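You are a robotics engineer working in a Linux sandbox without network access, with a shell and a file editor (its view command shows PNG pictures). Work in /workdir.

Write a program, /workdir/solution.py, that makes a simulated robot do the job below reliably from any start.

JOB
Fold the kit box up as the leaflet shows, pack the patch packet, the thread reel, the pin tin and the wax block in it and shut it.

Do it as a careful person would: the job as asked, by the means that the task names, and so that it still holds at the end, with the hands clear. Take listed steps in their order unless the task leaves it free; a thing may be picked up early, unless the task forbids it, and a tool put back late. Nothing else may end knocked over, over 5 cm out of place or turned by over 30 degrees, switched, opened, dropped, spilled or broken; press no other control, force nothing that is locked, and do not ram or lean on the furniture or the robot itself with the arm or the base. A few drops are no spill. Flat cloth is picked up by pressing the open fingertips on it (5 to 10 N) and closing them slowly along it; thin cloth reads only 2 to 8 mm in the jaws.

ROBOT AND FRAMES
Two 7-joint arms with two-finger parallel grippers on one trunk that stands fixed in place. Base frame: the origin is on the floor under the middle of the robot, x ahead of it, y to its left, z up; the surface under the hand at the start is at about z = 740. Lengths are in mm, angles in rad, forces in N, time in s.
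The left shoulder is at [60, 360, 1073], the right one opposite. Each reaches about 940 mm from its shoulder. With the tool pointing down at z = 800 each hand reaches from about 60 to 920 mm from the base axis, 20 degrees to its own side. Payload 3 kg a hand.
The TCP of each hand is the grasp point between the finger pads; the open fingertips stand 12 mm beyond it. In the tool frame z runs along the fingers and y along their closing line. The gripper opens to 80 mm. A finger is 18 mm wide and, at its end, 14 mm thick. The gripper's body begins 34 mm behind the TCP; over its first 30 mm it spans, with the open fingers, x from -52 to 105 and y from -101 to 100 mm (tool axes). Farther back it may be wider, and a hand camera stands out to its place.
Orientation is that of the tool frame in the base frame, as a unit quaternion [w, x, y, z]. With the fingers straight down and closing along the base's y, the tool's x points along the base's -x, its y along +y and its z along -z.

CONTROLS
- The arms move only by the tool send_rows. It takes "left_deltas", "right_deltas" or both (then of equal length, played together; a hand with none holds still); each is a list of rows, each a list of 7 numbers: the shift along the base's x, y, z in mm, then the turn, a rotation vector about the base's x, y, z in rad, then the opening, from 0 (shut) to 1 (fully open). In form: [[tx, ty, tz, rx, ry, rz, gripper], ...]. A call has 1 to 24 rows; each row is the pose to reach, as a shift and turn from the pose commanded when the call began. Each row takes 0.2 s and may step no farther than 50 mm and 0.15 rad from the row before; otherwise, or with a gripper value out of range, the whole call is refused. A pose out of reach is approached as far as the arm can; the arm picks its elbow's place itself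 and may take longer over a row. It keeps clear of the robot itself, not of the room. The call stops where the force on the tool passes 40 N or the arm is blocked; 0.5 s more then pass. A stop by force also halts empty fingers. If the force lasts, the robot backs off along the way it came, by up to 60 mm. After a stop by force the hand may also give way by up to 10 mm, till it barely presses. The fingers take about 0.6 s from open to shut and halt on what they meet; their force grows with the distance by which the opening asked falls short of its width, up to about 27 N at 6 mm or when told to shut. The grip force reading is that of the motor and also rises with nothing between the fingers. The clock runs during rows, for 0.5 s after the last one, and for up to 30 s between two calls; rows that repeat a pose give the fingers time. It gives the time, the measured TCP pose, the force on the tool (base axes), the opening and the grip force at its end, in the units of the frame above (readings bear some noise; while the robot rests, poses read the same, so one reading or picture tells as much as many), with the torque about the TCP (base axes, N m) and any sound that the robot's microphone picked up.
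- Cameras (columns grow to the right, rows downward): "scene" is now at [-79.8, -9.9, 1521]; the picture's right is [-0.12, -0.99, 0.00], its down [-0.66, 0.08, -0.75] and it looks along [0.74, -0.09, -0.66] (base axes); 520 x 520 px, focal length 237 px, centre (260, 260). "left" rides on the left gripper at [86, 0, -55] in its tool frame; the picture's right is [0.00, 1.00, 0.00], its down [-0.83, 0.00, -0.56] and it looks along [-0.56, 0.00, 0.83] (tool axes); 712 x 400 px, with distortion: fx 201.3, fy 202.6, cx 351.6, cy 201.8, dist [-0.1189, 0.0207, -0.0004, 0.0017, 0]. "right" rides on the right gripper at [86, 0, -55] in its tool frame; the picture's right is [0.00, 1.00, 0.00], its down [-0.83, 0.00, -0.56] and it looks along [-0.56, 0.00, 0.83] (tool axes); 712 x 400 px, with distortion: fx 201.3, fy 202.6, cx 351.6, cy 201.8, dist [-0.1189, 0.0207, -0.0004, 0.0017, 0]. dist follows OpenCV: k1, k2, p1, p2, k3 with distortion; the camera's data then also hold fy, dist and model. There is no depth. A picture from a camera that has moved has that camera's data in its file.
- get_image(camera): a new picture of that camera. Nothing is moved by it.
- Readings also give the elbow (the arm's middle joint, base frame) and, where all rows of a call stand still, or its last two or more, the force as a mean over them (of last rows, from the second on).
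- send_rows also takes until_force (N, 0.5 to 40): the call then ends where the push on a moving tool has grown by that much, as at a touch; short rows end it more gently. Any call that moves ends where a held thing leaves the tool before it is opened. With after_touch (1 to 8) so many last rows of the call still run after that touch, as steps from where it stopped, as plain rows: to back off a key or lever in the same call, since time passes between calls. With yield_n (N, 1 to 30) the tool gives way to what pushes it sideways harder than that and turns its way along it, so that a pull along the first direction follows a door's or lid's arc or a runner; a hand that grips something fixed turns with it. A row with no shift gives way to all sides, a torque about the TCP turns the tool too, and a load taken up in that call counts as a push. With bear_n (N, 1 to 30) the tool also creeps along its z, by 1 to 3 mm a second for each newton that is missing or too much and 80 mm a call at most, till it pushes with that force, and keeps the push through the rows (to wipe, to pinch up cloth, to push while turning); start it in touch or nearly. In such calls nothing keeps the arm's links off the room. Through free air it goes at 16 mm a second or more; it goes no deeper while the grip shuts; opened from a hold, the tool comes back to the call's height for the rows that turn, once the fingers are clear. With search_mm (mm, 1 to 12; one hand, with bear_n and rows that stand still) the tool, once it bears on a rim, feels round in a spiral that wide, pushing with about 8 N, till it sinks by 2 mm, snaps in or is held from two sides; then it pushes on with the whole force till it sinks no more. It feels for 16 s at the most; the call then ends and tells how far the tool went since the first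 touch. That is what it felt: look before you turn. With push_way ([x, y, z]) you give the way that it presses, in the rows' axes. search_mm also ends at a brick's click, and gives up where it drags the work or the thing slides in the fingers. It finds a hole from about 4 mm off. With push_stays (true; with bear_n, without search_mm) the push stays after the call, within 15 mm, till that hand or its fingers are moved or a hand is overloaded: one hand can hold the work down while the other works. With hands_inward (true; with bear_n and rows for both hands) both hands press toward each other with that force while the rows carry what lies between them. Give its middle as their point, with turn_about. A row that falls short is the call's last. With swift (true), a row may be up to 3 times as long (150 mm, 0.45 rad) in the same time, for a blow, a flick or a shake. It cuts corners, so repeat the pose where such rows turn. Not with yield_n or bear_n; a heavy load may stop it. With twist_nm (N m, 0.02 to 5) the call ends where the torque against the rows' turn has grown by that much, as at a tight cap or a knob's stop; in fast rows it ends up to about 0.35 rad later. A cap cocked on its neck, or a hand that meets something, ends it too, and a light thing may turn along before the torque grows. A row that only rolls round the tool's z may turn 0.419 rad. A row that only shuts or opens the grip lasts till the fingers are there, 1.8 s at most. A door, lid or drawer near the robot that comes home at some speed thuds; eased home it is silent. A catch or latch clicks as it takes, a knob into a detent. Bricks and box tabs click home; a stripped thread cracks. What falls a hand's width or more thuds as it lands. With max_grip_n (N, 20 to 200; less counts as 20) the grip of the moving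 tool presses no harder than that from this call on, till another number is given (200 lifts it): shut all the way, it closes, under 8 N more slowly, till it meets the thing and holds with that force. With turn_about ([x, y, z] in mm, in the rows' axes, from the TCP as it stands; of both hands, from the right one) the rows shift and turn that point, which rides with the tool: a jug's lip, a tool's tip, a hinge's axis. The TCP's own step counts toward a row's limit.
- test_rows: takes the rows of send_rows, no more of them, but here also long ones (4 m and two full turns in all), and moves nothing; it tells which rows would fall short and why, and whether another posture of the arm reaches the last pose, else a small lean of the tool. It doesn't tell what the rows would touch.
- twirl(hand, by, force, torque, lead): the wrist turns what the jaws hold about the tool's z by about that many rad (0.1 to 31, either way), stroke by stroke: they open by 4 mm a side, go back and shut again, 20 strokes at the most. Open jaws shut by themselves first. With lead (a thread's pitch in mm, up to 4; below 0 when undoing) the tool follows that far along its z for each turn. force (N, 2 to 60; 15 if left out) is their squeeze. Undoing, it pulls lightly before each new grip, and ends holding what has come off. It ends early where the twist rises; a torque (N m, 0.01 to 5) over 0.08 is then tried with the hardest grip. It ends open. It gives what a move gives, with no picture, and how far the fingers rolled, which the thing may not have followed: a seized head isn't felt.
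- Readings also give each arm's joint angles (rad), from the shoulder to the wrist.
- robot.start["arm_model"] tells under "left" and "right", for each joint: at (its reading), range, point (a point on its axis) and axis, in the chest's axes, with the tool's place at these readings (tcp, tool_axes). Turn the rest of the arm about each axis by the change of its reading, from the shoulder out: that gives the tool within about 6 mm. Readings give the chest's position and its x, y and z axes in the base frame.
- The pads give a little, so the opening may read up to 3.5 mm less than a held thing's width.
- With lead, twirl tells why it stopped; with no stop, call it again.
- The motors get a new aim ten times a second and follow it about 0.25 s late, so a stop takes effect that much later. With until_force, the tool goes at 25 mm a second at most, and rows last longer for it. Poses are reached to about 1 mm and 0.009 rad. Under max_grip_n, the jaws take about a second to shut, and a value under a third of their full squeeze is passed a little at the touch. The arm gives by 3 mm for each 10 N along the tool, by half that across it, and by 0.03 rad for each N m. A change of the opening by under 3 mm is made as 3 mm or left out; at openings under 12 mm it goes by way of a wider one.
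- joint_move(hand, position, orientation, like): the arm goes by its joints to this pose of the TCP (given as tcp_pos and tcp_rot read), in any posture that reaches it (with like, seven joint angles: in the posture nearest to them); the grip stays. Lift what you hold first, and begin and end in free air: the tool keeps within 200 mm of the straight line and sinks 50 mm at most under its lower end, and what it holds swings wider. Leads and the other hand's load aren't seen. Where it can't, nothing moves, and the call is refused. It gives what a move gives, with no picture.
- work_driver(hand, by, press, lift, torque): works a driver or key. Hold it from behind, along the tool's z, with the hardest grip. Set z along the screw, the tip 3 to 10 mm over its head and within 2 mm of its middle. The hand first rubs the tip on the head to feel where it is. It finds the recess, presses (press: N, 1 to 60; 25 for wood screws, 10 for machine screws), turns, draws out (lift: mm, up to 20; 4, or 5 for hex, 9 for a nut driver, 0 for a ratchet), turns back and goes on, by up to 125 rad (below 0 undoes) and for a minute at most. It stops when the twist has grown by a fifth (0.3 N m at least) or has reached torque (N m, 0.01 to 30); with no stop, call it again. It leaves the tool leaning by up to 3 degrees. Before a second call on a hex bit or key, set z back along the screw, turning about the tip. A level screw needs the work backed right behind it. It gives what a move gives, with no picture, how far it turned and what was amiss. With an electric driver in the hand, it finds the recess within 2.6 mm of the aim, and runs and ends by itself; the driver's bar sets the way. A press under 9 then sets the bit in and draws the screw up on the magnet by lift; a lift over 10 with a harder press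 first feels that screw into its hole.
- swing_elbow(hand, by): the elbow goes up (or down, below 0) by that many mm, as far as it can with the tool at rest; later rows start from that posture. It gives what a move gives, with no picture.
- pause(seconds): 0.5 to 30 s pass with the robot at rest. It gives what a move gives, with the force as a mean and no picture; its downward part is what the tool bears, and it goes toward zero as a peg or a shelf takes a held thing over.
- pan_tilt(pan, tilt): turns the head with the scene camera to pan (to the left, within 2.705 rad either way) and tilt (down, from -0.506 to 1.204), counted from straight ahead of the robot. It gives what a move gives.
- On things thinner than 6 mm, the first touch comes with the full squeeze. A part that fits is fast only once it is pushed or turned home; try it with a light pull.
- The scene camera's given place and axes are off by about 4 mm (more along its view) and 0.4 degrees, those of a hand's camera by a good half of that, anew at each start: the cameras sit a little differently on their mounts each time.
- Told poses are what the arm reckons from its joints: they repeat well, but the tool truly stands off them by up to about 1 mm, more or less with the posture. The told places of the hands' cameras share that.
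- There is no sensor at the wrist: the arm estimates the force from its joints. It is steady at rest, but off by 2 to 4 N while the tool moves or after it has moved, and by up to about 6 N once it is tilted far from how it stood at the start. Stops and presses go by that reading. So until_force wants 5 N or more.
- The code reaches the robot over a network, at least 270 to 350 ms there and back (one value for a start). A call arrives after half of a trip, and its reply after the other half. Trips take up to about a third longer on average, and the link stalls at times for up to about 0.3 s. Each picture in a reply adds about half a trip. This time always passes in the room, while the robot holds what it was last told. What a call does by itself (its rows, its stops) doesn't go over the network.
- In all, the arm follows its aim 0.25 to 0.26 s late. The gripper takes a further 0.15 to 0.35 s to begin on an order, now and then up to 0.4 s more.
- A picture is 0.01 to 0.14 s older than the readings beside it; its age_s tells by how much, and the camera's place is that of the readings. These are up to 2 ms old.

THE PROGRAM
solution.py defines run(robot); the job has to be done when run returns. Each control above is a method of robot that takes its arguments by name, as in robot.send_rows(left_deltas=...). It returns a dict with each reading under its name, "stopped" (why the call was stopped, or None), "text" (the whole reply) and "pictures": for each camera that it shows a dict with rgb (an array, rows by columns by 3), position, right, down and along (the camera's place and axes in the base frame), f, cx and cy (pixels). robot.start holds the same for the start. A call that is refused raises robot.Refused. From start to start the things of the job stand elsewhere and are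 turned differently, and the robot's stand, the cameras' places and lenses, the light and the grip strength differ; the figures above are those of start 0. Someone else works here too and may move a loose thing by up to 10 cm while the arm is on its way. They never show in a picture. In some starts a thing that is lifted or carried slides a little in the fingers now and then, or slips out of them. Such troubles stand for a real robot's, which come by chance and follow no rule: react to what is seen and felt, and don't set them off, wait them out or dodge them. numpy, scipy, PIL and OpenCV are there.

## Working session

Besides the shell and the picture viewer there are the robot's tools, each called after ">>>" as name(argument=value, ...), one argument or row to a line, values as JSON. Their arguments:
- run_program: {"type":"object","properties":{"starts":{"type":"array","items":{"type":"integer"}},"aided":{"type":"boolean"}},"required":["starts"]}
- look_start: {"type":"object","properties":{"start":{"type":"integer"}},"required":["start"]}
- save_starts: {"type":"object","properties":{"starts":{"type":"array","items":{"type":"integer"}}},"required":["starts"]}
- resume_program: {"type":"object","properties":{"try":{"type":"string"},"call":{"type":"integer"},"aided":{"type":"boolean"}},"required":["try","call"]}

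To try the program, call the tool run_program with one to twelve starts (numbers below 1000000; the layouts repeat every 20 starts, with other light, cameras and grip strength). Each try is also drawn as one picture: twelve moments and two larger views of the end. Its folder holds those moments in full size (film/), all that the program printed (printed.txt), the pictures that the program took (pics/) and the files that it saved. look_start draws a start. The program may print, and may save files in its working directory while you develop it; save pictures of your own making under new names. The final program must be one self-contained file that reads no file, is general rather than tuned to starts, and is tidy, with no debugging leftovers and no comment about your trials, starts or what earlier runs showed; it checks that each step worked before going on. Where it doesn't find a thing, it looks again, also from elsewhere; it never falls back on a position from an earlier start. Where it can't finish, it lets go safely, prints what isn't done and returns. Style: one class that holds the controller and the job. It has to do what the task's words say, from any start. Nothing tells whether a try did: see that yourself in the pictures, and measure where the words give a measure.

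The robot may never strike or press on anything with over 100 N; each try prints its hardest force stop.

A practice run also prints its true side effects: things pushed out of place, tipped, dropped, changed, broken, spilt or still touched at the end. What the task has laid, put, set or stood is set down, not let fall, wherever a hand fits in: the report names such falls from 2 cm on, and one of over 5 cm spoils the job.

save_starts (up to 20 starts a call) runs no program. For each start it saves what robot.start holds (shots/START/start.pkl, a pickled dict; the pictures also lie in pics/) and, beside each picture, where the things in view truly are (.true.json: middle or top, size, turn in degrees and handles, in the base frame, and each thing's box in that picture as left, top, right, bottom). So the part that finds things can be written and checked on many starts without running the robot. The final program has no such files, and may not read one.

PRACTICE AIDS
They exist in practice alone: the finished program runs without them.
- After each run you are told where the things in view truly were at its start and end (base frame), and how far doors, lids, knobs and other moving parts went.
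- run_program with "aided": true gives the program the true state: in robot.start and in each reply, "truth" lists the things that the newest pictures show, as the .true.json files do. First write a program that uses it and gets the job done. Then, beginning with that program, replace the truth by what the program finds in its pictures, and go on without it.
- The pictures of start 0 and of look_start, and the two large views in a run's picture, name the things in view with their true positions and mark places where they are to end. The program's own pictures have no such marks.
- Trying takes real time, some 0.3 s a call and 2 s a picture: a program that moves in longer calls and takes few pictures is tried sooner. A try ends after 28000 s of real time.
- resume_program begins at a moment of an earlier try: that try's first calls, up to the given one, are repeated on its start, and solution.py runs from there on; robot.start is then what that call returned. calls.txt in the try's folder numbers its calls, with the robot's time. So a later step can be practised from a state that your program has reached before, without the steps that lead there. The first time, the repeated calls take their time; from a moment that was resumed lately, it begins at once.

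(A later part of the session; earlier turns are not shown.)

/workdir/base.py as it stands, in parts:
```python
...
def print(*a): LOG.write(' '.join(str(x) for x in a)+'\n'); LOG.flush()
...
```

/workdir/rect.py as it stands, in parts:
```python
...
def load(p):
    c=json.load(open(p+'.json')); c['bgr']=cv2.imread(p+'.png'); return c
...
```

View /workdir/v/a.png

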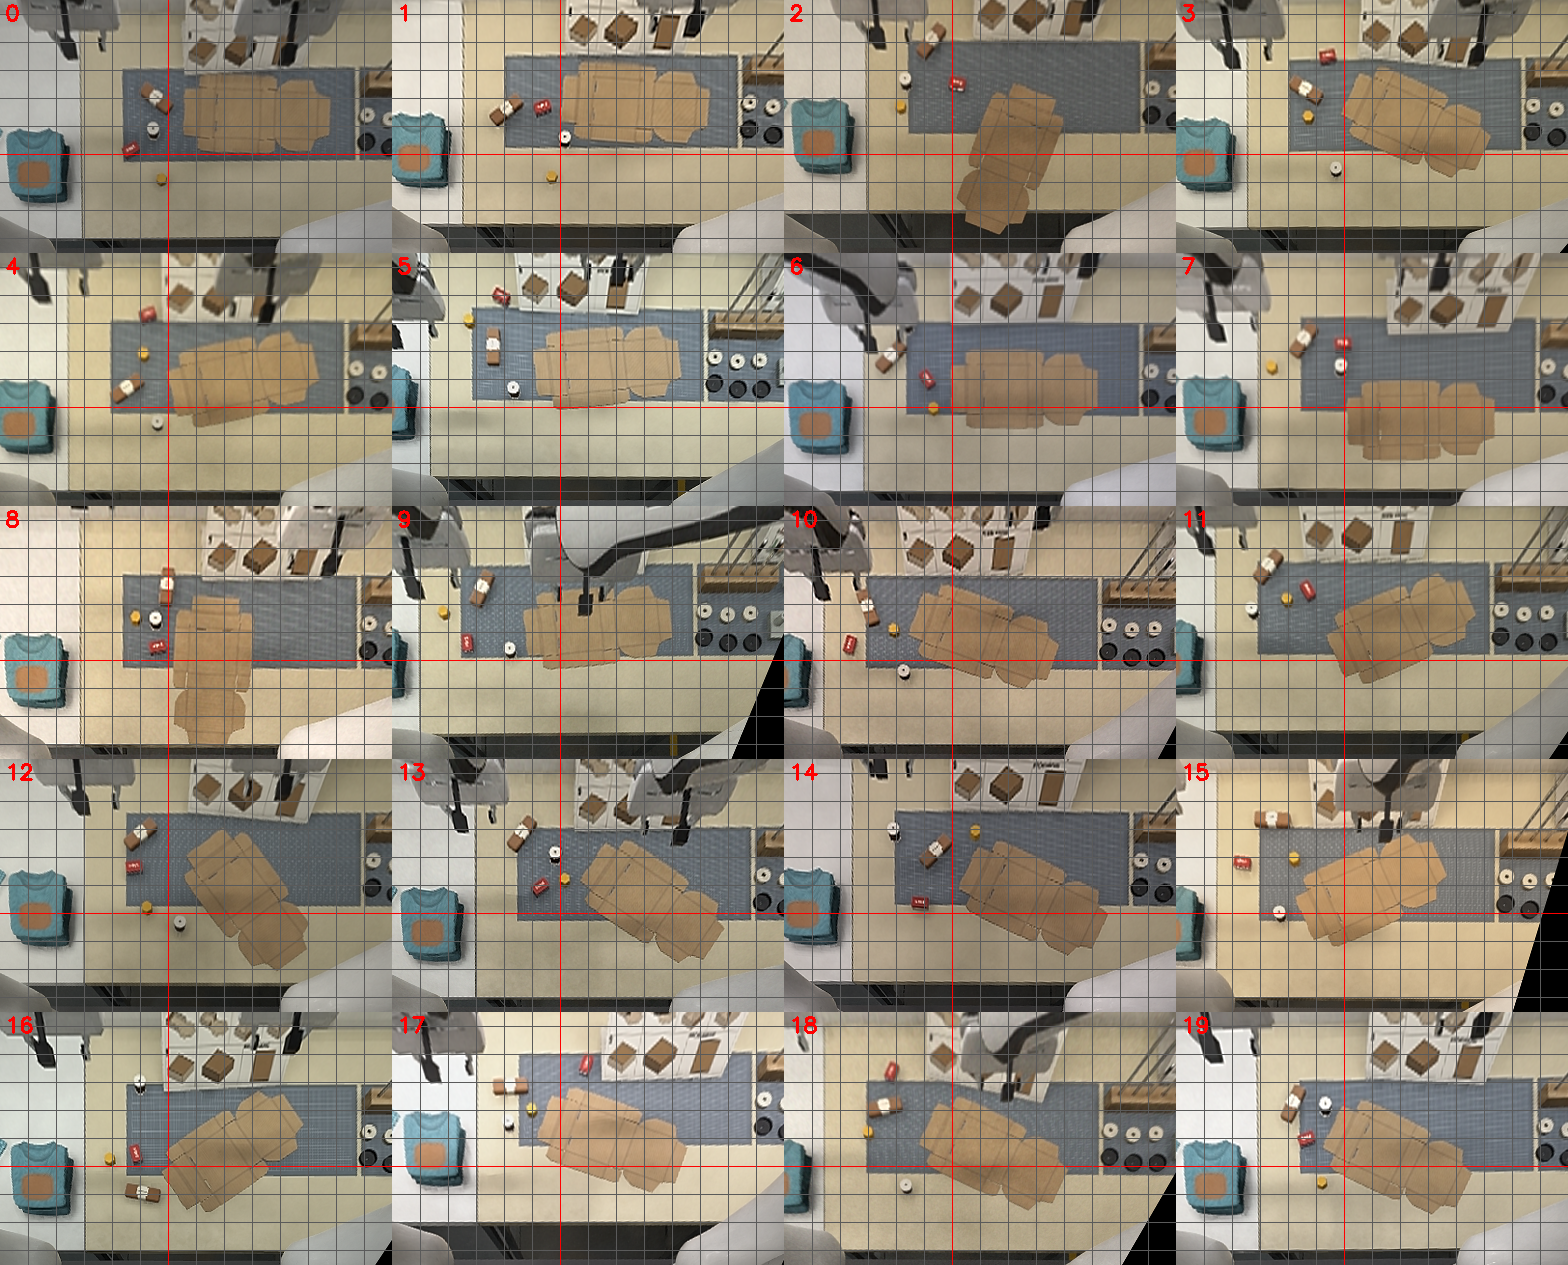

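```bash
cd /workdir
cat > kin.py <<'E'
import numpy as np, pickle, cv2
from scipy.spatial.transform import Rotation as Rot
AM=pickle.load(open('/workdir/shots/0/start.pkl','rb'))['arm_model']
def rvm(v):
    t=np.linalg.norm(v)
    if t<1e-12: return np.eye(3)
    k=v/t; K=np.array([[0,-k[2],k[1]],[k[2],0,-k[0]],[-k[1],k[0],0]])
    return np.eye(3)+np.sin(t)*K+(1-np.cos(t))*K@K
def fk(h,q):
    m=AM[h]; R=np.eye(3); t=np.array([0,0,1073.1]); P=[];Ax=[]
    for i in range(7):
        p=np.array(m['point'][i]); a=np.array(m['axis'][i]); a=a/np.linalg.norm(a)
        P.append(R@p+t); Ax.append(R@a)
        Q=rvm(a*(q[i]-m['at'][i])); t=t+R@(p-Q@p); R=R@Q
    return R@np.array(m['tcp'])+t, R@np.array(m['tool_axes']).T, np.array(P), np.array(Ax)
def ik(h,q,p,R):
    q=np.array(q,float); rg=np.array(AM[h]['range'])
    for it in range(40):
        p0,R0,P,Ax=fk(h,q); e=np.r_[(p-p0)/300,Rot.from_matrix(R@R0.T).as_rotvec()]
        if np.abs(e).max()<1e-3: break
        J=np.vstack([np.cross(Ax,p0-P).T/300,Ax.T])
        m=np.minimum(q-rg[:,0],rg[:,1]-q); W=np.diag(np.clip(m/0.3,0.05,1))
        dq=W@J.T@np.linalg.solve(J@W@J.T+1e-3*np.eye(6),e)
        q=np.clip(q+dq*min(1,0.2/np.abs(dq).max()),rg[:,0],rg[:,1])
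    return q,np.abs(e).max()*300,np.minimum(q-rg[:,0],rg[:,1]-q).min()
def line(a,b,r,d=14):
    n=int(np.linalg.norm(b-a)/d)+2
    return np.c_[np.linspace(a,b,n),np.full(n,r)]
def A(*a): return np.array(a,float)
def _hand():
    S=[line(A(0,-80,-54),A(0,80,-54),20,10)]
    for x in (-11,11):
        for z in (-65,-85,-103): S.append(line(A(x,-82,z),A(x,82,z),21,12))
    S+=[line(A(-40,0,-57),A(-40,0,-85),13),A(90,0,-62,17)[None],line(A(88,0,-62),A(30,0,-90),8)]
    return np.vstack(S)
HAND=_hand()
def spheres(h,q,g):
    p,R,P,Ax=fk(h,q); T=lambda v:p+R@v
    H=np.c_[HAND[:,:3]@R.T+p,HAND[:,3]]
    F=[line(T(A(0,s*(g/2+7),3)),T(A(0,s*(g/2+14),-30)),10,8) for s in (1,-1)]
    W=P[4]; E=P[3]; d=(E-W)/np.linalg.norm(E-W)
    L=[line(T(A(0,0,-135)),T(A(0,0,-235)),48),line(T(A(0,-65,-135)),T(A(0,65,-135)),24),line(T(A(0,0,-207)),W,54),
       line(W-Ax[5]*55,W+Ax[5]*55,58),line(W+Ax[5]*70,W+Ax[5]*45+d*170,38),line(W-Ax[5]*70,W-Ax[5]*45+d*170,38),line(W,E,64,25),line(E,P[0],75,30)]
    return H,np.vstack(F),np.vstack(L)
def gap(a,b):
    D=np.linalg.norm(a[:,None,:3]-b[None,:,:3],axis=2)-a[:,3,None]-b[None,:,3]
    return D.min()
# blank: name -> parent, hinge point, hinge axis, outline
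def mir(P): return [(-x,y) for x,y in P]
def rect(a,b,c,d): return [(a,c),(b,c),(b,d),(a,d)]
PAN={'floor':(None,None,None,rect(-86.5,86.5,-81.6,81.6)),
 'front wall':('floor',(0,-81.6),(-1,0),rect(-87,87,-132.6,-81.6)),'wall top':('front wall',(0,-132.6),(-1,0),rect(-83,83,-139.3,-132.6)),
 'inner wall':('wall top',(0,-139.3),(-1,0),rect(-82,82,-188.5,-139.3)),'back wall':('floor',(0,81.6),(1,0),rect(-86,86,81.6,132.6)),
 'lid':('back wall',(0,132.6),(1,0),rect(-82,82,132.6,286)),'lid flap':('lid',(0,286),(1,0),[(-76,286),(76,286),(65,328),(-65,328)])}
for n,s in (('right',1),('left',-1)):
    f=(lambda P:P) if s>0 else mir
    PAN[n+' side']=('floor',(86.5*s,0),(0,-s),f(rect(86.5,137.8,-78.3,78.3)))
    PAN[n+' front ear']=(n+' side',(0,-78.3),(-1,0),f([(89,-78.3),(136,-78.3),(136,-120),(127,-137),(89,-137)]))
    PAN[n+' back ear']=(n+' side',(0,78.3),(1,0),f([(89,78.3),(136,78.3),(136,117),(127,136),(89,136)]))
    PAN[n+' lid wing']=('lid',(82*s,0),(0,-s),f([(82,139),(96,146),(112,163),(125,187),(125,263),(82,279)]))
def panels(ang):
    T={}; out={}
    for n,(par,hp,ax,pl) in PAN.items():
        if par is None: R,t=np.eye(3),A(0,0,1.5)
        else:
            R0,t0=T[par]; Q=rvm(A(*ax,0)*np.radians(ang.get(n,0))); p=A(*hp,0); R=R0@Q; t=t0+R0@(p-Q@p)
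        T[n]=(R,t); out[n]=np.c_[np.array(pl),np.zeros(len(pl))]@R.T+t
    return out
def draw(ang,hands,title='',sc=1.15):
    """hands: list of (p,R,g) in the box frame; three orthographic views"""
    views=[(A(0,1,0),A(0,0,1),(-230,350),(-5,215)),(A(1,0,0),A(0,0,1),(-170,170),(-5,215)),(A(0,1,0),A(-1,0,0),(-230,350),(-145,145))]
    ims=[]
    for k,(u,v,ur,vr) in enumerate(views):
        s=sc if k<2 else sc*220/290
        im=np.full((int(220*sc),int((ur[1]-ur[0])*s),3),255,'u1')
        pr=lambda P:np.c_[(P@u-ur[0])*s,(vr[1]-P@v)*s].round().astype('i4')
        for n,P in panels(ang).items(): cv2.polylines(im,[pr(P)],True,(0,140,0) if 'ear' in n else (200,0,200) if 'wing' in n or 'flap' in n else (20,70,150),1,cv2.LINE_AA)
        for (p,R,g),col in zip(hands,((255,0,0),(0,0,255))):
            B=[[(x,y,z) for x,y,z in [(a*20,b*93,-34) for a in(1,-1) for b in(1,-1)]+[(a*32,b*100,c) for a in(1,-1) for b in(1,-1) for c in(-55,-120)]],[(x,y,z) for x in(75,100) for y in(-12,12) for z in(-49,-75)]]
            for sg in (1,-1):
                B.append([(x,sg*(g/2+y),z) for x in(-9,9) for y in(0,14) for z in(12,-6)]); B.append([(x,sg*(g/2+y),z) for x in(-9,9) for y,z in((4,-6),(14,-6),(12,-34),(26,-34))])
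            for b in B: cv2.polylines(im,[cv2.convexHull(pr(np.array(b,float)@R.T+p))],True,col,1,cv2.LINE_AA)
        cv2.rectangle(im,(0,0),(im.shape[1]-1,im.shape[0]-1),(180,180,180)); ims.append(im)
    im=np.hstack(ims); cv2.putText(im,title,(4,14),0,.45,(0,0,0),1,cv2.LINE_AA); return im
E
cat > core.py <<'E'
import numpy as np, pickle
from scipy.spatial.transform import Rotation as Rot
np.set_printoptions(precision=1,suppress=True,linewidth=200)
LOG=open('log.txt','w')
def log(*a): LOG.write(' '.join(str(x) for x in a)+'\n'); LOG.flush()
def A(*a): return np.array(a,float)
def rv(v): return Rot.from_rotvec(v).as_matrix()
def Rz(d): return rv([0,0,np.radians(d)])
def sind(d): return np.sin(np.radians(d))
def cosd(d): return np.cos(np.radians(d))
def wrap(d): return (d+180)%360-180
TABLE=740.0
SH={'left':A(60,360),'right':A(60,-360)}
MID={'left':-45,'right':45}
def tool(s):
    """s = x,y,z,azimuth,lean_x,lean_y,opening"""
    return rv(np.radians([-s[5],s[4],0]))@Rz(s[3])@np.diag([1.,-1,-1])
class Stopped(Exception): pass
class C:
    def __init__(s,robot):
        s.robot=robot; s.r=robot.start; s.cmd={}; s.T={}; s.snaps=[]; s.o=A(0,0,TABLE); s.yaw=0
        for h in SH: s.cmd[h]=s.measured(h)
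        s.truth(s.r)
    def unwind(s,h,p,az):
        d=SH[h]-p[:2]; mid=np.degrees(np.arctan2(d[1],d[0]))%360+MID[h]
        return mid+wrap(az-mid)
    def measured(s,h):
        q=s.r[h+'_tcp_rot']; R=Rot.from_quat([q[1],q[2],q[3],q[0]]).as_matrix(); p=np.array(s.r[h+'_tcp_pos'])
        up=-R[:,2]; t=np.degrees(np.arccos(np.clip(up[2],-1,1))); l=up[:2]/max(np.hypot(*up[:2]),1e-9)*t
        x=rv(np.radians([l[1],-l[0],0]))@R[:,0]; az=np.degrees(np.arctan2(x[1],x[0]))
        az=s.cmd[h][3]+wrap(az-s.cmd[h][3]) if h in s.cmd else s.unwind(h,p,az)
        return A(*p,az,*l,s.r[h+'_width'])
    def truth(s,r):
        s.last=r.get('truth',[])
        for t in s.last: s.T[t['name']]=t
    def frame(s):
        b=s.T['kit box']; s.o=A(b['centre'][0],b['centre'][1],TABLE); s.yaw=b['yaw']
    def ang(s,n): return s.T['kit box '+n]['now']
    def at(s,h,X,Y,Z,az,g=0,lean=(0,0),pt=(0,0,12)):
        """pose that puts the tool point pt at X,Y,Z of the box frame"""
        B=Rz(s.yaw); p=s.o+B@A(X,Y,Z)
        v=A(*p,s.unwind(h,p,az+s.yaw),*(B[:2,:2]@A(*lean)),g)
        v[:3]-=tool(v)@A(*pt); return v
    def up(s,h,z,g=None):
        v=s.cmd[h].copy(); v[2]=TABLE+z
        if g is not None: v[6]=g
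        return v
    def F(s,h): return Rz(-s.yaw)@np.array(s.r[h+'_contact_force'])
    def snap(s,tag=''):
        out=[]
        for t in s.last:
            if t['name']=='kit box': out.append(f"box{t['centre'][:2]} y{t['yaw']} t{t['tilt']}")
            elif 'now' in t and t['name'].startswith('kit') and abs(t['now'])>1.5: out.append(f"{''.join(w[0] for w in t['name'].split()[2:]).upper()}={t['now']:.0f}")
        log('   #',len(s.snaps),tag,' '.join(out))
        s.snaps.append(dict(tag=tag,T=dict(s.T),m={h:s.measured(h) for h in SH},q={h:s.r[h+'_joint angles'] for h in SH}))
        pickle.dump(s.snaps,open('snaps.pkl','wb'))
    def pic(s,c,tag=''):
        r=s.robot.get_image(camera=c); s.truth(r); s.snap(tag+' pic '+c); return r['pictures'].get(c)
    def path(s,h,wps,v,w):
        a=s.cmd[h]; out=[]
        for b in wps:
            d=b-a; n=max(1,int(np.ceil(max(np.linalg.norm(d[:3])/v,(abs(d[3])+np.hypot(d[4],d[5]))/w)-1e-6)))
            out+=[a+d*k/n for k in range(1,n+1)]; a=b
        return out
    def move(s,left=None,right=None,v=40,w=7.4,tag='',**kw):
        P={h:s.path(h,x,v,w) for h,x in (('left',left),('right',right)) if x is not None}
        n=max(len(p) for p in P.values())
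        for h in P: P[h]+=[P[h][-1]]*(n-len(P[h]))
        for i in range(0,n,24):
            args={}
            for h in P:
                a=s.cmd[h]; R0=tool(a)
                args[h+'_deltas']=[[float(x) for x in (*(b[:3]-a[:3]),*Rot.from_matrix(tool(b)@R0.T).as_rotvec(),np.clip(b[6]/80,0,1))] for b in P[h][i:i+24]]
            if hasattr(s.robot,'plan'): s.robot.plan({h:P[h][i:i+24] for h in P},tag,s)
            r=s.robot.send_rows(**args,**kw); s.r=r; s.truth(r)
            for h in P:
                s.cmd[h]=P[h][i:i+24][-1].copy(); m=s.measured(h); B=Rz(-s.yaw)
                err=B@(m-s.cmd[h])[:3]
                if r['stopped'] or 'bear_n' in kw: s.cmd[h][:6]=m[:6]
                if tag or r['stopped'] or np.abs(err).max()>2:
                    log(f"{tag} {h[0]} tcp{B@(m[:3]-s.o)} e{err} F{s.F(h)} w={r[h+'_width']} gf={r[h+'_grasp_force']} {(r['stopped'] or '')[:70]}")
            extra={k:r[k] for k in r if not (k.startswith(('left','right','chest','head','stopped','stops so')) or k in('text','t','truth','pictures'))}
            if extra: log('    EXTRA',extra)
            if r['stopped']:
                if 'until_force' not in kw: s.snap('STOP'); raise Stopped(r['stopped'])
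                break
        if tag: s.snap(tag)
        return r
E
cat > fake.py <<'E'
"""offline dry run: reach and arm-arm clearance for a program"""
import sys,numpy as np,pickle,kin,os
from scipy.spatial.transform import Rotation as Rot
class Fake:
    class Refused(Exception): pass
    def __init__(s,mod,start=6,box=None):
        s.mod=mod; d=pickle.load(open(f'/workdir/shots/{start}/start.pkl','rb')); s.q={h:np.array(d[h+'_joint angles']) for h in('left','right')}; s.g={'left':80,'right':80}
        s.box=box; s.start=s.reply(); s.rep=[]
    def reply(s):
        r={'stopped':None,'text':'','t':0,'pictures':{}}
        for h in s.q:
            p,R,_,_=kin.fk(h,s.q[h]); x=Rot.from_matrix(R).as_quat()
            r.update({h+'_tcp_pos':p,h+'_tcp_rot':[x[3],*x[:3]],h+'_width':s.g[h],h+'_grasp_force':0,h+'_contact_force':[0,0,0],h+'_joint angles':s.q[h]})
        r['truth']=[{'name':'kit box','centre':[*s.box[:2],741],'yaw':s.box[2],'tilt':0}]+[{'name':'kit box '+n,'now':0} for n in kin.PAN]
        return r
    def plan(s,P,tag,c):
        n=len(next(iter(P.values()))); worst=[1e9,1e9,0,9,9,1e9]
        for i in range(n):
            for h in P:
                v=P[h][i]; s.q[h],e,m=kin.ik(h,s.q[h],v[:3],s.mod.tool(v)); s.g[h]=v[6]
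                worst[2]=max(worst[2],e); worst[3]=min(worst[3],m); worst[4]=min(worst[4],s.q[h][5])
            if i%2==0 or i==n-1:
                a=kin.spheres('left',s.q['left'],s.g['left']); b=kin.spheres('right',s.q['right'],s.g['right'])
                worst[0]=min(worst[0],kin.gap(np.vstack(a[:2]),np.vstack(b[:2]))); worst[1]=min(worst[1],kin.gap(a[2],np.vstack(b)),kin.gap(b[2],np.vstack(a)))
                al=np.vstack([a[0],a[2],b[0],b[2]]); worst[5]=min(worst[5],((745-al[:,0])*0.82+(al[:,2]-740)*0.57-al[:,3]).min())
        s.rep.append((tag,list(P),worst))
    def send_rows(s,**k): return s.reply()
    def get_image(s,**k): return s.reply()
    def pause(s,**k): return s.reply()
    def report(s,all=False):
        for i,(tag,hs,w) in enumerate(s.rep):
            bad=w[0]<15 or w[1]<25 or w[2]>1 or w[3]<0.12 or w[4]<0.1 or w[5]<10
            if bad or (all and tag): print('!!' if bad else '  ',i,tag,''.join(h[0] for h in hs),'hands %.0f arms %.0f ikerr %.1f lim %.2f q6 %.2f leaflet %.0f'%tuple(w))
if __name__=='__main__':
    os.makedirs('/tmp/fk',exist_ok=True); sys.path.insert(0,'/workdir'); os.chdir('/tmp/fk'); import solution
    r=Fake(solution,box=[float(x) for x in sys.argv[1:4]]); solution.run(r); r.report(len(sys.argv)>4)
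E
cat > sn.py <<'E'
import sys,glob,pickle,numpy as np,cv2,kin,os
os.makedirs('/tmp/fk',exist_ok=True); cwd=os.getcwd(); sys.path.insert(0,cwd); os.chdir('/tmp/fk'); import core; os.chdir(cwd)
run=sorted(glob.glob('runs/*'))[-1] if len(sys.argv)<3 else glob.glob('runs/'+sys.argv[2]+'*')[0]
S=pickle.load(open(run+'/snaps.pkl','rb')); ims=[]
for i in sys.argv[1].split(','):
    s=S[int(i)]; b=s['T']['kit box']; B=core.Rz(-b['yaw']); o=np.array([*b['centre'][:2],740])
    ang={n[8:]:t['now'] for n,t in s['T'].items() if 'now' in t}
    ims.append(kin.draw(ang,[(B@(s['m'][h][:3]-o),B@core.tool(s['m'][h]),s['m'][h][6]) for h in('left','right')],f"{i} {s['tag']}",sc=1.0))
cv2.imwrite('v/a.png',np.vstack(ims))
E
cat > ops.py <<'E'
HZ=1.5
def shift_box(c,h,x,y,yaw,Y0=40,az=0):
    """press both open fingertips on the card and slide it"""
    c.frame()
    c.move(**{h:[c.at(h,0,Y0,110,az,80),c.at(h,0,Y0,12,az,80)]})
    c.move(**{h:[c.at(h,0,Y0,-1,az,80)]},v=3,tag='press')
    a=c.cmd[h]; turn=wrap(yaw-c.yaw); c.o=A(x,y,TABLE); c.yaw=yaw
    b=c.at(h,0,Y0,-1,az,80); b[3]=a[3]+turn
    c.move(**{h:[b]},v=12,w=3,tag='slid')
    c.move(**{h:[c.up(h,20)]},v=3); c.move(**{h:[c.up(h,110)]})
def hold(c,h,X,Y,az,g=0,lean=(0,0),pt=(0,0,12),depth=8):
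    c.move(**{h:[c.at(h,X,Y,14,az,g,lean,pt)]},v=25)
    c.move(**{h:[c.at(h,X,Y,3-depth,az,g,lean,pt)]},v=3,tag='hold')
def letgo(c,h,z=110):
    c.move(**{h:[c.up(h,c.cmd[h][2]-TABLE+14)]},v=4); c.move(**{h:[c.up(h,z)]})
def fold_side(c,s,hinge,L,Yl,Yh,top=138,name=''):
    """s=+1: panel on the +X side"""
    h,k='right','left'
    azk=180 if s>0 else 0
    def edge(t,i=3,dz=.5): return c.at(h,s*(hinge+L*cosd(t)-i+14),Yl,dz+L*sind(t),90)
    c.move(**{k:[c.at(k,-s*35,Yh,100,azk)],h:[edge(0,-10,100)]})
    hold(c,k,-s*35,Yh,azk)
    c.move(**{h:[edge(0,-10,12)]}); c.move(**{h:[edge(0,-8,3),edge(0,-5)]},v=4)
    c.move(**{h:[edge(0)]},v=2,tag='push')
    c.move(**{h:[edge(t) for t in (2,4,8,12,16,20,25,30,35,40,45,50,55,60)]},tag='lift')
    c.move(**{h:[edge(60,-8),edge(60,-40)]},v=10,tag='rel')
    azh=0 if s>0 else 180
    def push(t):
        if t<=90: X,Z=hinge+L*cosd(t)+1.5*sind(t)-1,L*sind(t)-7
        else: X,Z=hinge+(L-7)*cosd(t)+1.5*sind(t),HZ+(L-7)*sind(t)-1.5*cosd(t)
        return c.at(h,s*X,Yl,Z,azh,0,(s*LEAN,0),(-9,0,12))
    a=push(28); b=a.copy(); b[:3]+=Rz(c.yaw)@A(s*18,0,0); b2=b.copy(); b2[2]+=45
    c.move(**{h:[b2,b]})
    c.move(**{h:[push(t) for t in np.linspace(28,top,20)]},v=8,tag='over')
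    c.robot.pause(seconds=8)
    c.move(**{h:[push(t) for t in np.linspace(top,70,8)]+[c.at(h,s*(hinge+50),Yl,60,azh)]},v=12,tag='rel')
    c.move(**{h:[c.up(h,120)]}); letgo(c,k,120)
LEAN=8
E
cat > e1.py <<'E'
def run(robot):
    c=C(robot); c.frame()
    c.move(left=[A(450,200,950,c.cmd['left'][3],0,0,0)])
    shift_box(c,'right',480,-140,180)
    c.move(right=[c.at('right',120,100,160,0,0)])
    c.pic('right'); c.frame()
    fold_side(c,1,86.5,51.3,45,-45)
    c.move(left=[c.at('left',0,-200,130,270)]); c.move(right=[c.at('right',0,100,130,90)])
    c.pic('scene'); c.frame()
    fold_side(c,-1,86.5,51.3,45,-45)
    c.pic('scene')
E
cat core.py ops.py e1.py > solution.py; time python3 fake.py 480 -140 180 all
```

```text
   2 press r hands 219 arms 216 ikerr 0.0 lim 0.54 q6 0.20 leaflet 210
   3 slid r hands 224 arms 221 ikerr 0.0 lim 0.55 q6 0.20 leaflet 210
!! 6  r hands 194 arms 204 ikerr 0.0 lim 0.08 q6 0.44 leaflet 300
!! 7  lr hands 70 arms 63 ikerr 0.3 lim 0.04 q6 0.31 leaflet 202
!! 8  lr hands 62 arms 57 ikerr 0.3 lim 0.04 q6 0.31 leaflet 197
   10 hold l hands 72 arms 51 ikerr 0.0 lim 0.90 q6 0.60 leaflet 137
!! 11  r hands 62 arms 54 ikerr 0.0 lim 0.05 q6 -0.05 leaflet 137
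!! 12  r hands 57 arms 59 ikerr 0.0 lim 0.11 q6 -0.08 leaflet 137
!! 13 push r hands 49 arms 55 ikerr 0.0 lim 0.13 q6 -0.07 leaflet 137
!! 14 lift r hands 24 arms 32 ikerr 0.0 lim 0.13 q6 -0.06 leaflet 137
!! 15 rel r hands 30 arms 38 ikerr 0.1 lim 0.06 q6 0.07 leaflet 137
!! 16  r hands 67 arms 55 ikerr 0.3 lim 0.02 q6 -0.23 leaflet 137
!! 17 over r hands 24 arms 5 ikerr 0.1 lim 0.08 q6 -0.22 leaflet 137
!! 18 rel r hands 24 arms 5 ikerr 0.2 lim 0.12 q6 -0.07 leaflet 137
!! 19  r hands 94 arms 11 ikerr 0.0 lim 0.10 q6 0.26 leaflet 137
!! 20  l hands 98 arms 10 ikerr 0.0 lim 0.91 q6 0.60 leaflet 139
!! 21  l hands 87 arms 16 ikerr 0.0 lim 1.00 q6 0.66 leaflet 164
!! 24  lr hands 62 arms -1 ikerr 0.2 lim 0.54 q6 0.52 leaflet 94
!! 25  l hands 62 arms 4 ikerr 0.0 lim 0.99 q6 0.48 leaflet 94
!! 26 hold l hands 72 arms 24 ikerr 0.0 lim 1.03 q6 0.45 leaflet 94
!! 27  r hands 62 arms 3 ikerr 0.0 lim 1.04 q6 0.50 leaflet 43
!! 28  r hands 57 arms -2 ikerr 0.0 lim 1.03 q6 0.48 leaflet 40
!! 29 push r hands 49 arms -8 ikerr 0.0 lim 1.04 q6 0.46 leaflet 43
!! 30 lift r hands 24 arms -19 ikerr 0.0 lim 0.91 q6 0.46 leaflet 49
!! 31 rel r hands 30 arms -15 ikerr 0.1 lim 0.93 q6 0.50 leaflet 59
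!! 32  r hands 67 arms 16 ikerr 0.1 lim 0.90 q6 0.58 leaflet 33
!! 33 over r hands 24 arms -20 ikerr 0.0 lim 0.81 q6 0.57 leaflet 37
!! 34 rel r hands 24 arms -20 ikerr 0.3 lim 0.81 q6 0.55 leaflet 86
!! 35  r hands 94 arms 15 ikerr 0.0 lim 0.94 q6 0.60 leaflet 105
!! 36  l hands 98 arms 20 ikerr 0.0 lim 1.03 q6 0.46 leaflet 118
!! 37  l hands 87 arms -8 ikerr 0.0 lim 0.99 q6 0.53 leaflet 118
real	0m1.717s
user	0m1.532s
sys	0m0.161s
```

```bash
cd /workdir && ls && cat core.py && cat ops.py && cat e1.py
```

```text
L
base.py
core.py
e1.py
fake.py
geo.py
kin.py
m.py
ops.py
pics
rect.py
runs
shots
sn.py
solution.py
start0
tab.py
tabl.py
v
import numpy as np, pickle
from scipy.spatial.transform import Rotation as Rot
np.set_printoptions(precision=1,suppress=True,linewidth=200)
LOG=open('log.txt','w')
def log(*a): LOG.write(' '.join(str(x) for x in a)+'\n'); LOG.flush()
def A(*a): return np.array(a,float)
def rv(v): return Rot.from_rotvec(v).as_matrix()
def Rz(d): return rv([0,0,np.radians(d)])
def sind(d): return np.sin(np.radians(d))
def cosd(d): return np.cos(np.radians(d))
def wrap(d): return (d+180)%360-180
TABLE=740.0
SH={'left':A(60,360),'right':A(60,-360)}
MID={'left':-45,'right':45}
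def tool(s):
    """s = x,y,z,azimuth,lean_x,lean_y,opening"""
    return rv(np.radians([-s[5],s[4],0]))@Rz(s[3])@np.diag([1.,-1,-1])
class Stopped(Exception): pass
class C:
    def __init__(s,robot):
        s.robot=robot; s.r=robot.start; s.cmd={}; s.T={}; s.snaps=[]; s.o=A(0,0,TABLE); s.yaw=0
        for h in SH: s.cmd[h]=s.measured(h)
        s.truth(s.r)
    def unwind(s,h,p,az):
        d=SH[h]-p[:2]; mid=np.degrees(np.arctan2(d[1],d[0]))%360+MID[h]
        return mid+wrap(az-mid)
    def measured(s,h):
        q=s.r[h+'_tcp_rot']; R=Rot.from_quat([q[1],q[2],q[3],q[0]]).as_matrix(); p=np.array(s.r[h+'_tcp_pos'])
        up=-R[:,2]; t=np.degrees(np.arccos(np.clip(up[2],-1,1))); l=up[:2]/max(np.hypot(*up[:2]),1e-9)*t
        x=rv(np.radians([l[1],-l[0],0]))@R[:,0]; az=np.degrees(np.arctan2(x[1],x[0]))
        az=s.cmd[h][3]+wrap(az-s.cmd[h][3]) if h in s.cmd else s.unwind(h,p,az)
        return A(*p,az,*l,s.r[h+'_width'])
    def truth(s,r):
        s.last=r.get('truth',[])
        for t in s.last: s.T[t['name']]=t
    def frame(s):
        b=s.T['kit box']; s.o=A(b['centre'][0],b['centre'][1],TABLE); s.yaw=b['yaw']
    def ang(s,n): return s.T['kit box '+n]['now']
    def at(s,h,X,Y,Z,az,g=0,lean=(0,0),pt=(0,0,12)):
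        """pose that puts the tool point pt at X,Y,Z of the box frame"""
        B=Rz(s.yaw); p=s.o+B@A(X,Y,Z)
        v=A(*p,s.unwind(h,p,az+s.yaw),*(B[:2,:2]@A(*lean)),g)
        v[:3]-=tool(v)@A(*pt); return v
    def up(s,h,z,g=None):
        v=s.cmd[h].copy(); v[2]=TABLE+z
        if g is not None: v[6]=g
        return v
    def F(s,h): return Rz(-s.yaw)@np.array(s.r[h+'_contact_force'])
    def snap(s,tag=''):
        out=[]
        for t in s.last:
            if t['name']=='kit box': out.append(f"box{t['centre'][:2]} y{t['yaw']} t{t['tilt']}")
            elif 'now' in t and t['name'].startswith('kit') and abs(t['now'])>1.5: out.append(f"{''.join(w[0] for w in t['name'].split()[2:]).upper()}={t['now']:.0f}")
        log('   #',len(s.snaps),tag,' '.join(out))
        s.snaps.append(dict(tag=tag,T=dict(s.T),m={h:s.measured(h) for h in SH},q={h:s.r[h+'_joint angles'] for h in SH}))
        pickle.dump(s.snaps,open('snaps.pkl','wb'))
    def pic(s,c,tag=''):
        r=s.robot.get_image(camera=c); s.truth(r); s.snap(tag+' pic '+c); return r['pictures'].get(c)
    def path(s,h,wps,v,w):
        a=s.cmd[h]; out=[]
        for b in wps:
            d=b-a; n=max(1,int(np.ceil(max(np.linalg.norm(d[:3])/v,(abs(d[3])+np.hypot(d[4],d[5]))/w)-1e-6)))
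            out+=[a+d*k/n for k in range(1,n+1)]; a=b
        return out
    def move(s,left=None,right=None,v=40,w=7.4,tag='',**kw):
        P={h:s.path(h,x,v,w) for h,x in (('left',left),('right',right)) if x is not None}
        n=max(len(p) for p in P.values())
        for h in P: P[h]+=[P[h][-1]]*(n-len(P[h]))
        for i in range(0,n,24):
            args={}
            for h in P:
                a=s.cmd[h]; R0=tool(a)
                args[h+'_deltas']=[[float(x) for x in (*(b[:3]-a[:3]),*Rot.from_matrix(tool(b)@R0.T).as_rotvec(),np.clip(b[6]/80,0,1))] for b in P[h][i:i+24]]
            if hasattr(s.robot,'plan'): s.robot.plan({h:P[h][i:i+24] for h in P},tag,s)
            r=s.robot.send_rows(**args,**kw); s.r=r; s.truth(r)
            for h in P:
                s.cmd[h]=P[h][i:i+24][-1].copy(); m=s.measured(h); B=Rz(-s.yaw)
                err=B@(m-s.cmd[h])[:3]
                if r['stopped'] or 'bear_n' in kw: s.cmd[h][:6]=m[:6]
                if tag or r['stopped'] or np.abs(err).max()>2:
                    log(f"{tag} {h[0]} tcp{B@(m[:3]-s.o)} e{err} F{s.F(h)} w={r[h+'_width']} gf={r[h+'_grasp_force']} {(r['stopped'] or '')[:70]}")
            extra={k:r[k] for k in r if not (k.startswith(('left','right','chest','head','stopped','stops so')) or k in('text','t','truth','pictures'))}
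            if extra: log('    EXTRA',extra)
            if r['stopped']:
                if 'until_force' not in kw: s.snap('STOP'); raise Stopped(r['stopped'])
                break
        if tag: s.snap(tag)
        return r
HZ=1.5
def shift_box(c,h,x,y,yaw,Y0=40,az=0):
    """press both open fingertips on the card and slide it"""
    c.frame()
    c.move(**{h:[c.at(h,0,Y0,110,az,80),c.at(h,0,Y0,12,az,80)]})
    c.move(**{h:[c.at(h,0,Y0,-1,az,80)]},v=3,tag='press')
    a=c.cmd[h]; turn=wrap(yaw-c.yaw); c.o=A(x,y,TABLE); c.yaw=yaw
    b=c.at(h,0,Y0,-1,az,80); b[3]=a[3]+turn
    c.move(**{h:[b]},v=12,w=3,tag='slid')
    c.move(**{h:[c.up(h,20)]},v=3); c.move(**{h:[c.up(h,110)]})
def hold(c,h,X,Y,az,g=0,lean=(0,0),pt=(0,0,12),depth=8):
    c.move(**{h:[c.at(h,X,Y,14,az,g,lean,pt)]},v=25)
    c.move(**{h:[c.at(h,X,Y,3-depth,az,g,lean,pt)]},v=3,tag='hold')
def letgo(c,h,z=110):
    c.move(**{h:[c.up(h,c.cmd[h][2]-TABLE+14)]},v=4); c.move(**{h:[c.up(h,z)]})
def fold_side(c,s,hinge,L,Yl,Yh,top=138,name=''):
    """s=+1: panel on the +X side"""
    h,k='right','left'
    azk=180 if s>0 else 0
    def edge(t,i=3,dz=.5): return c.at(h,s*(hinge+L*cosd(t)-i+14),Yl,dz+L*sind(t),90)
    c.move(**{k:[c.at(k,-s*35,Yh,100,azk)],h:[edge(0,-10,100)]})
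    hold(c,k,-s*35,Yh,azk)
    c.move(**{h:[edge(0,-10,12)]}); c.move(**{h:[edge(0,-8,3),edge(0,-5)]},v=4)
    c.move(**{h:[edge(0)]},v=2,tag='push')
    c.move(**{h:[edge(t) for t in (2,4,8,12,16,20,25,30,35,40,45,50,55,60)]},tag='lift')
    c.move(**{h:[edge(60,-8),edge(60,-40)]},v=10,tag='rel')
    azh=0 if s>0 else 180
    def push(t):
        if t<=90: X,Z=hinge+L*cosd(t)+1.5*sind(t)-1,L*sind(t)-7
        else: X,Z=hinge+(L-7)*cosd(t)+1.5*sind(t),HZ+(L-7)*sind(t)-1.5*cosd(t)
        return c.at(h,s*X,Yl,Z,azh,0,(s*LEAN,0),(-9,0,12))
    a=push(28); b=a.copy(); b[:3]+=Rz(c.yaw)@A(s*18,0,0); b2=b.copy(); b2[2]+=45
    c.move(**{h:[b2,b]})
    c.move(**{h:[push(t) for t in np.linspace(28,top,20)]},v=8,tag='over')
    c.robot.pause(seconds=8)
    c.move(**{h:[push(t) for t in np.linspace(top,70,8)]+[c.at(h,s*(hinge+50),Yl,60,azh)]},v=12,tag='rel')
    c.move(**{h:[c.up(h,120)]}); letgo(c,k,120)
LEAN=8
def run(robot):
    c=C(robot); c.frame()
    c.move(left=[A(450,200,950,c.cmd['left'][3],0,0,0)])
    shift_box(c,'right',480,-140,180)
    c.move(right=[c.at('right',120,100,160,0,0)])
    c.pic('right'); c.frame()
    fold_side(c,1,86.5,51.3,45,-45)
    c.move(left=[c.at('left',0,-200,130,270)]); c.move(right=[c.at('right',0,100,130,90)])
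    c.pic('scene'); c.frame()
    fold_side(c,-1,86.5,51.3,45,-45)
    c.pic('scene')
```

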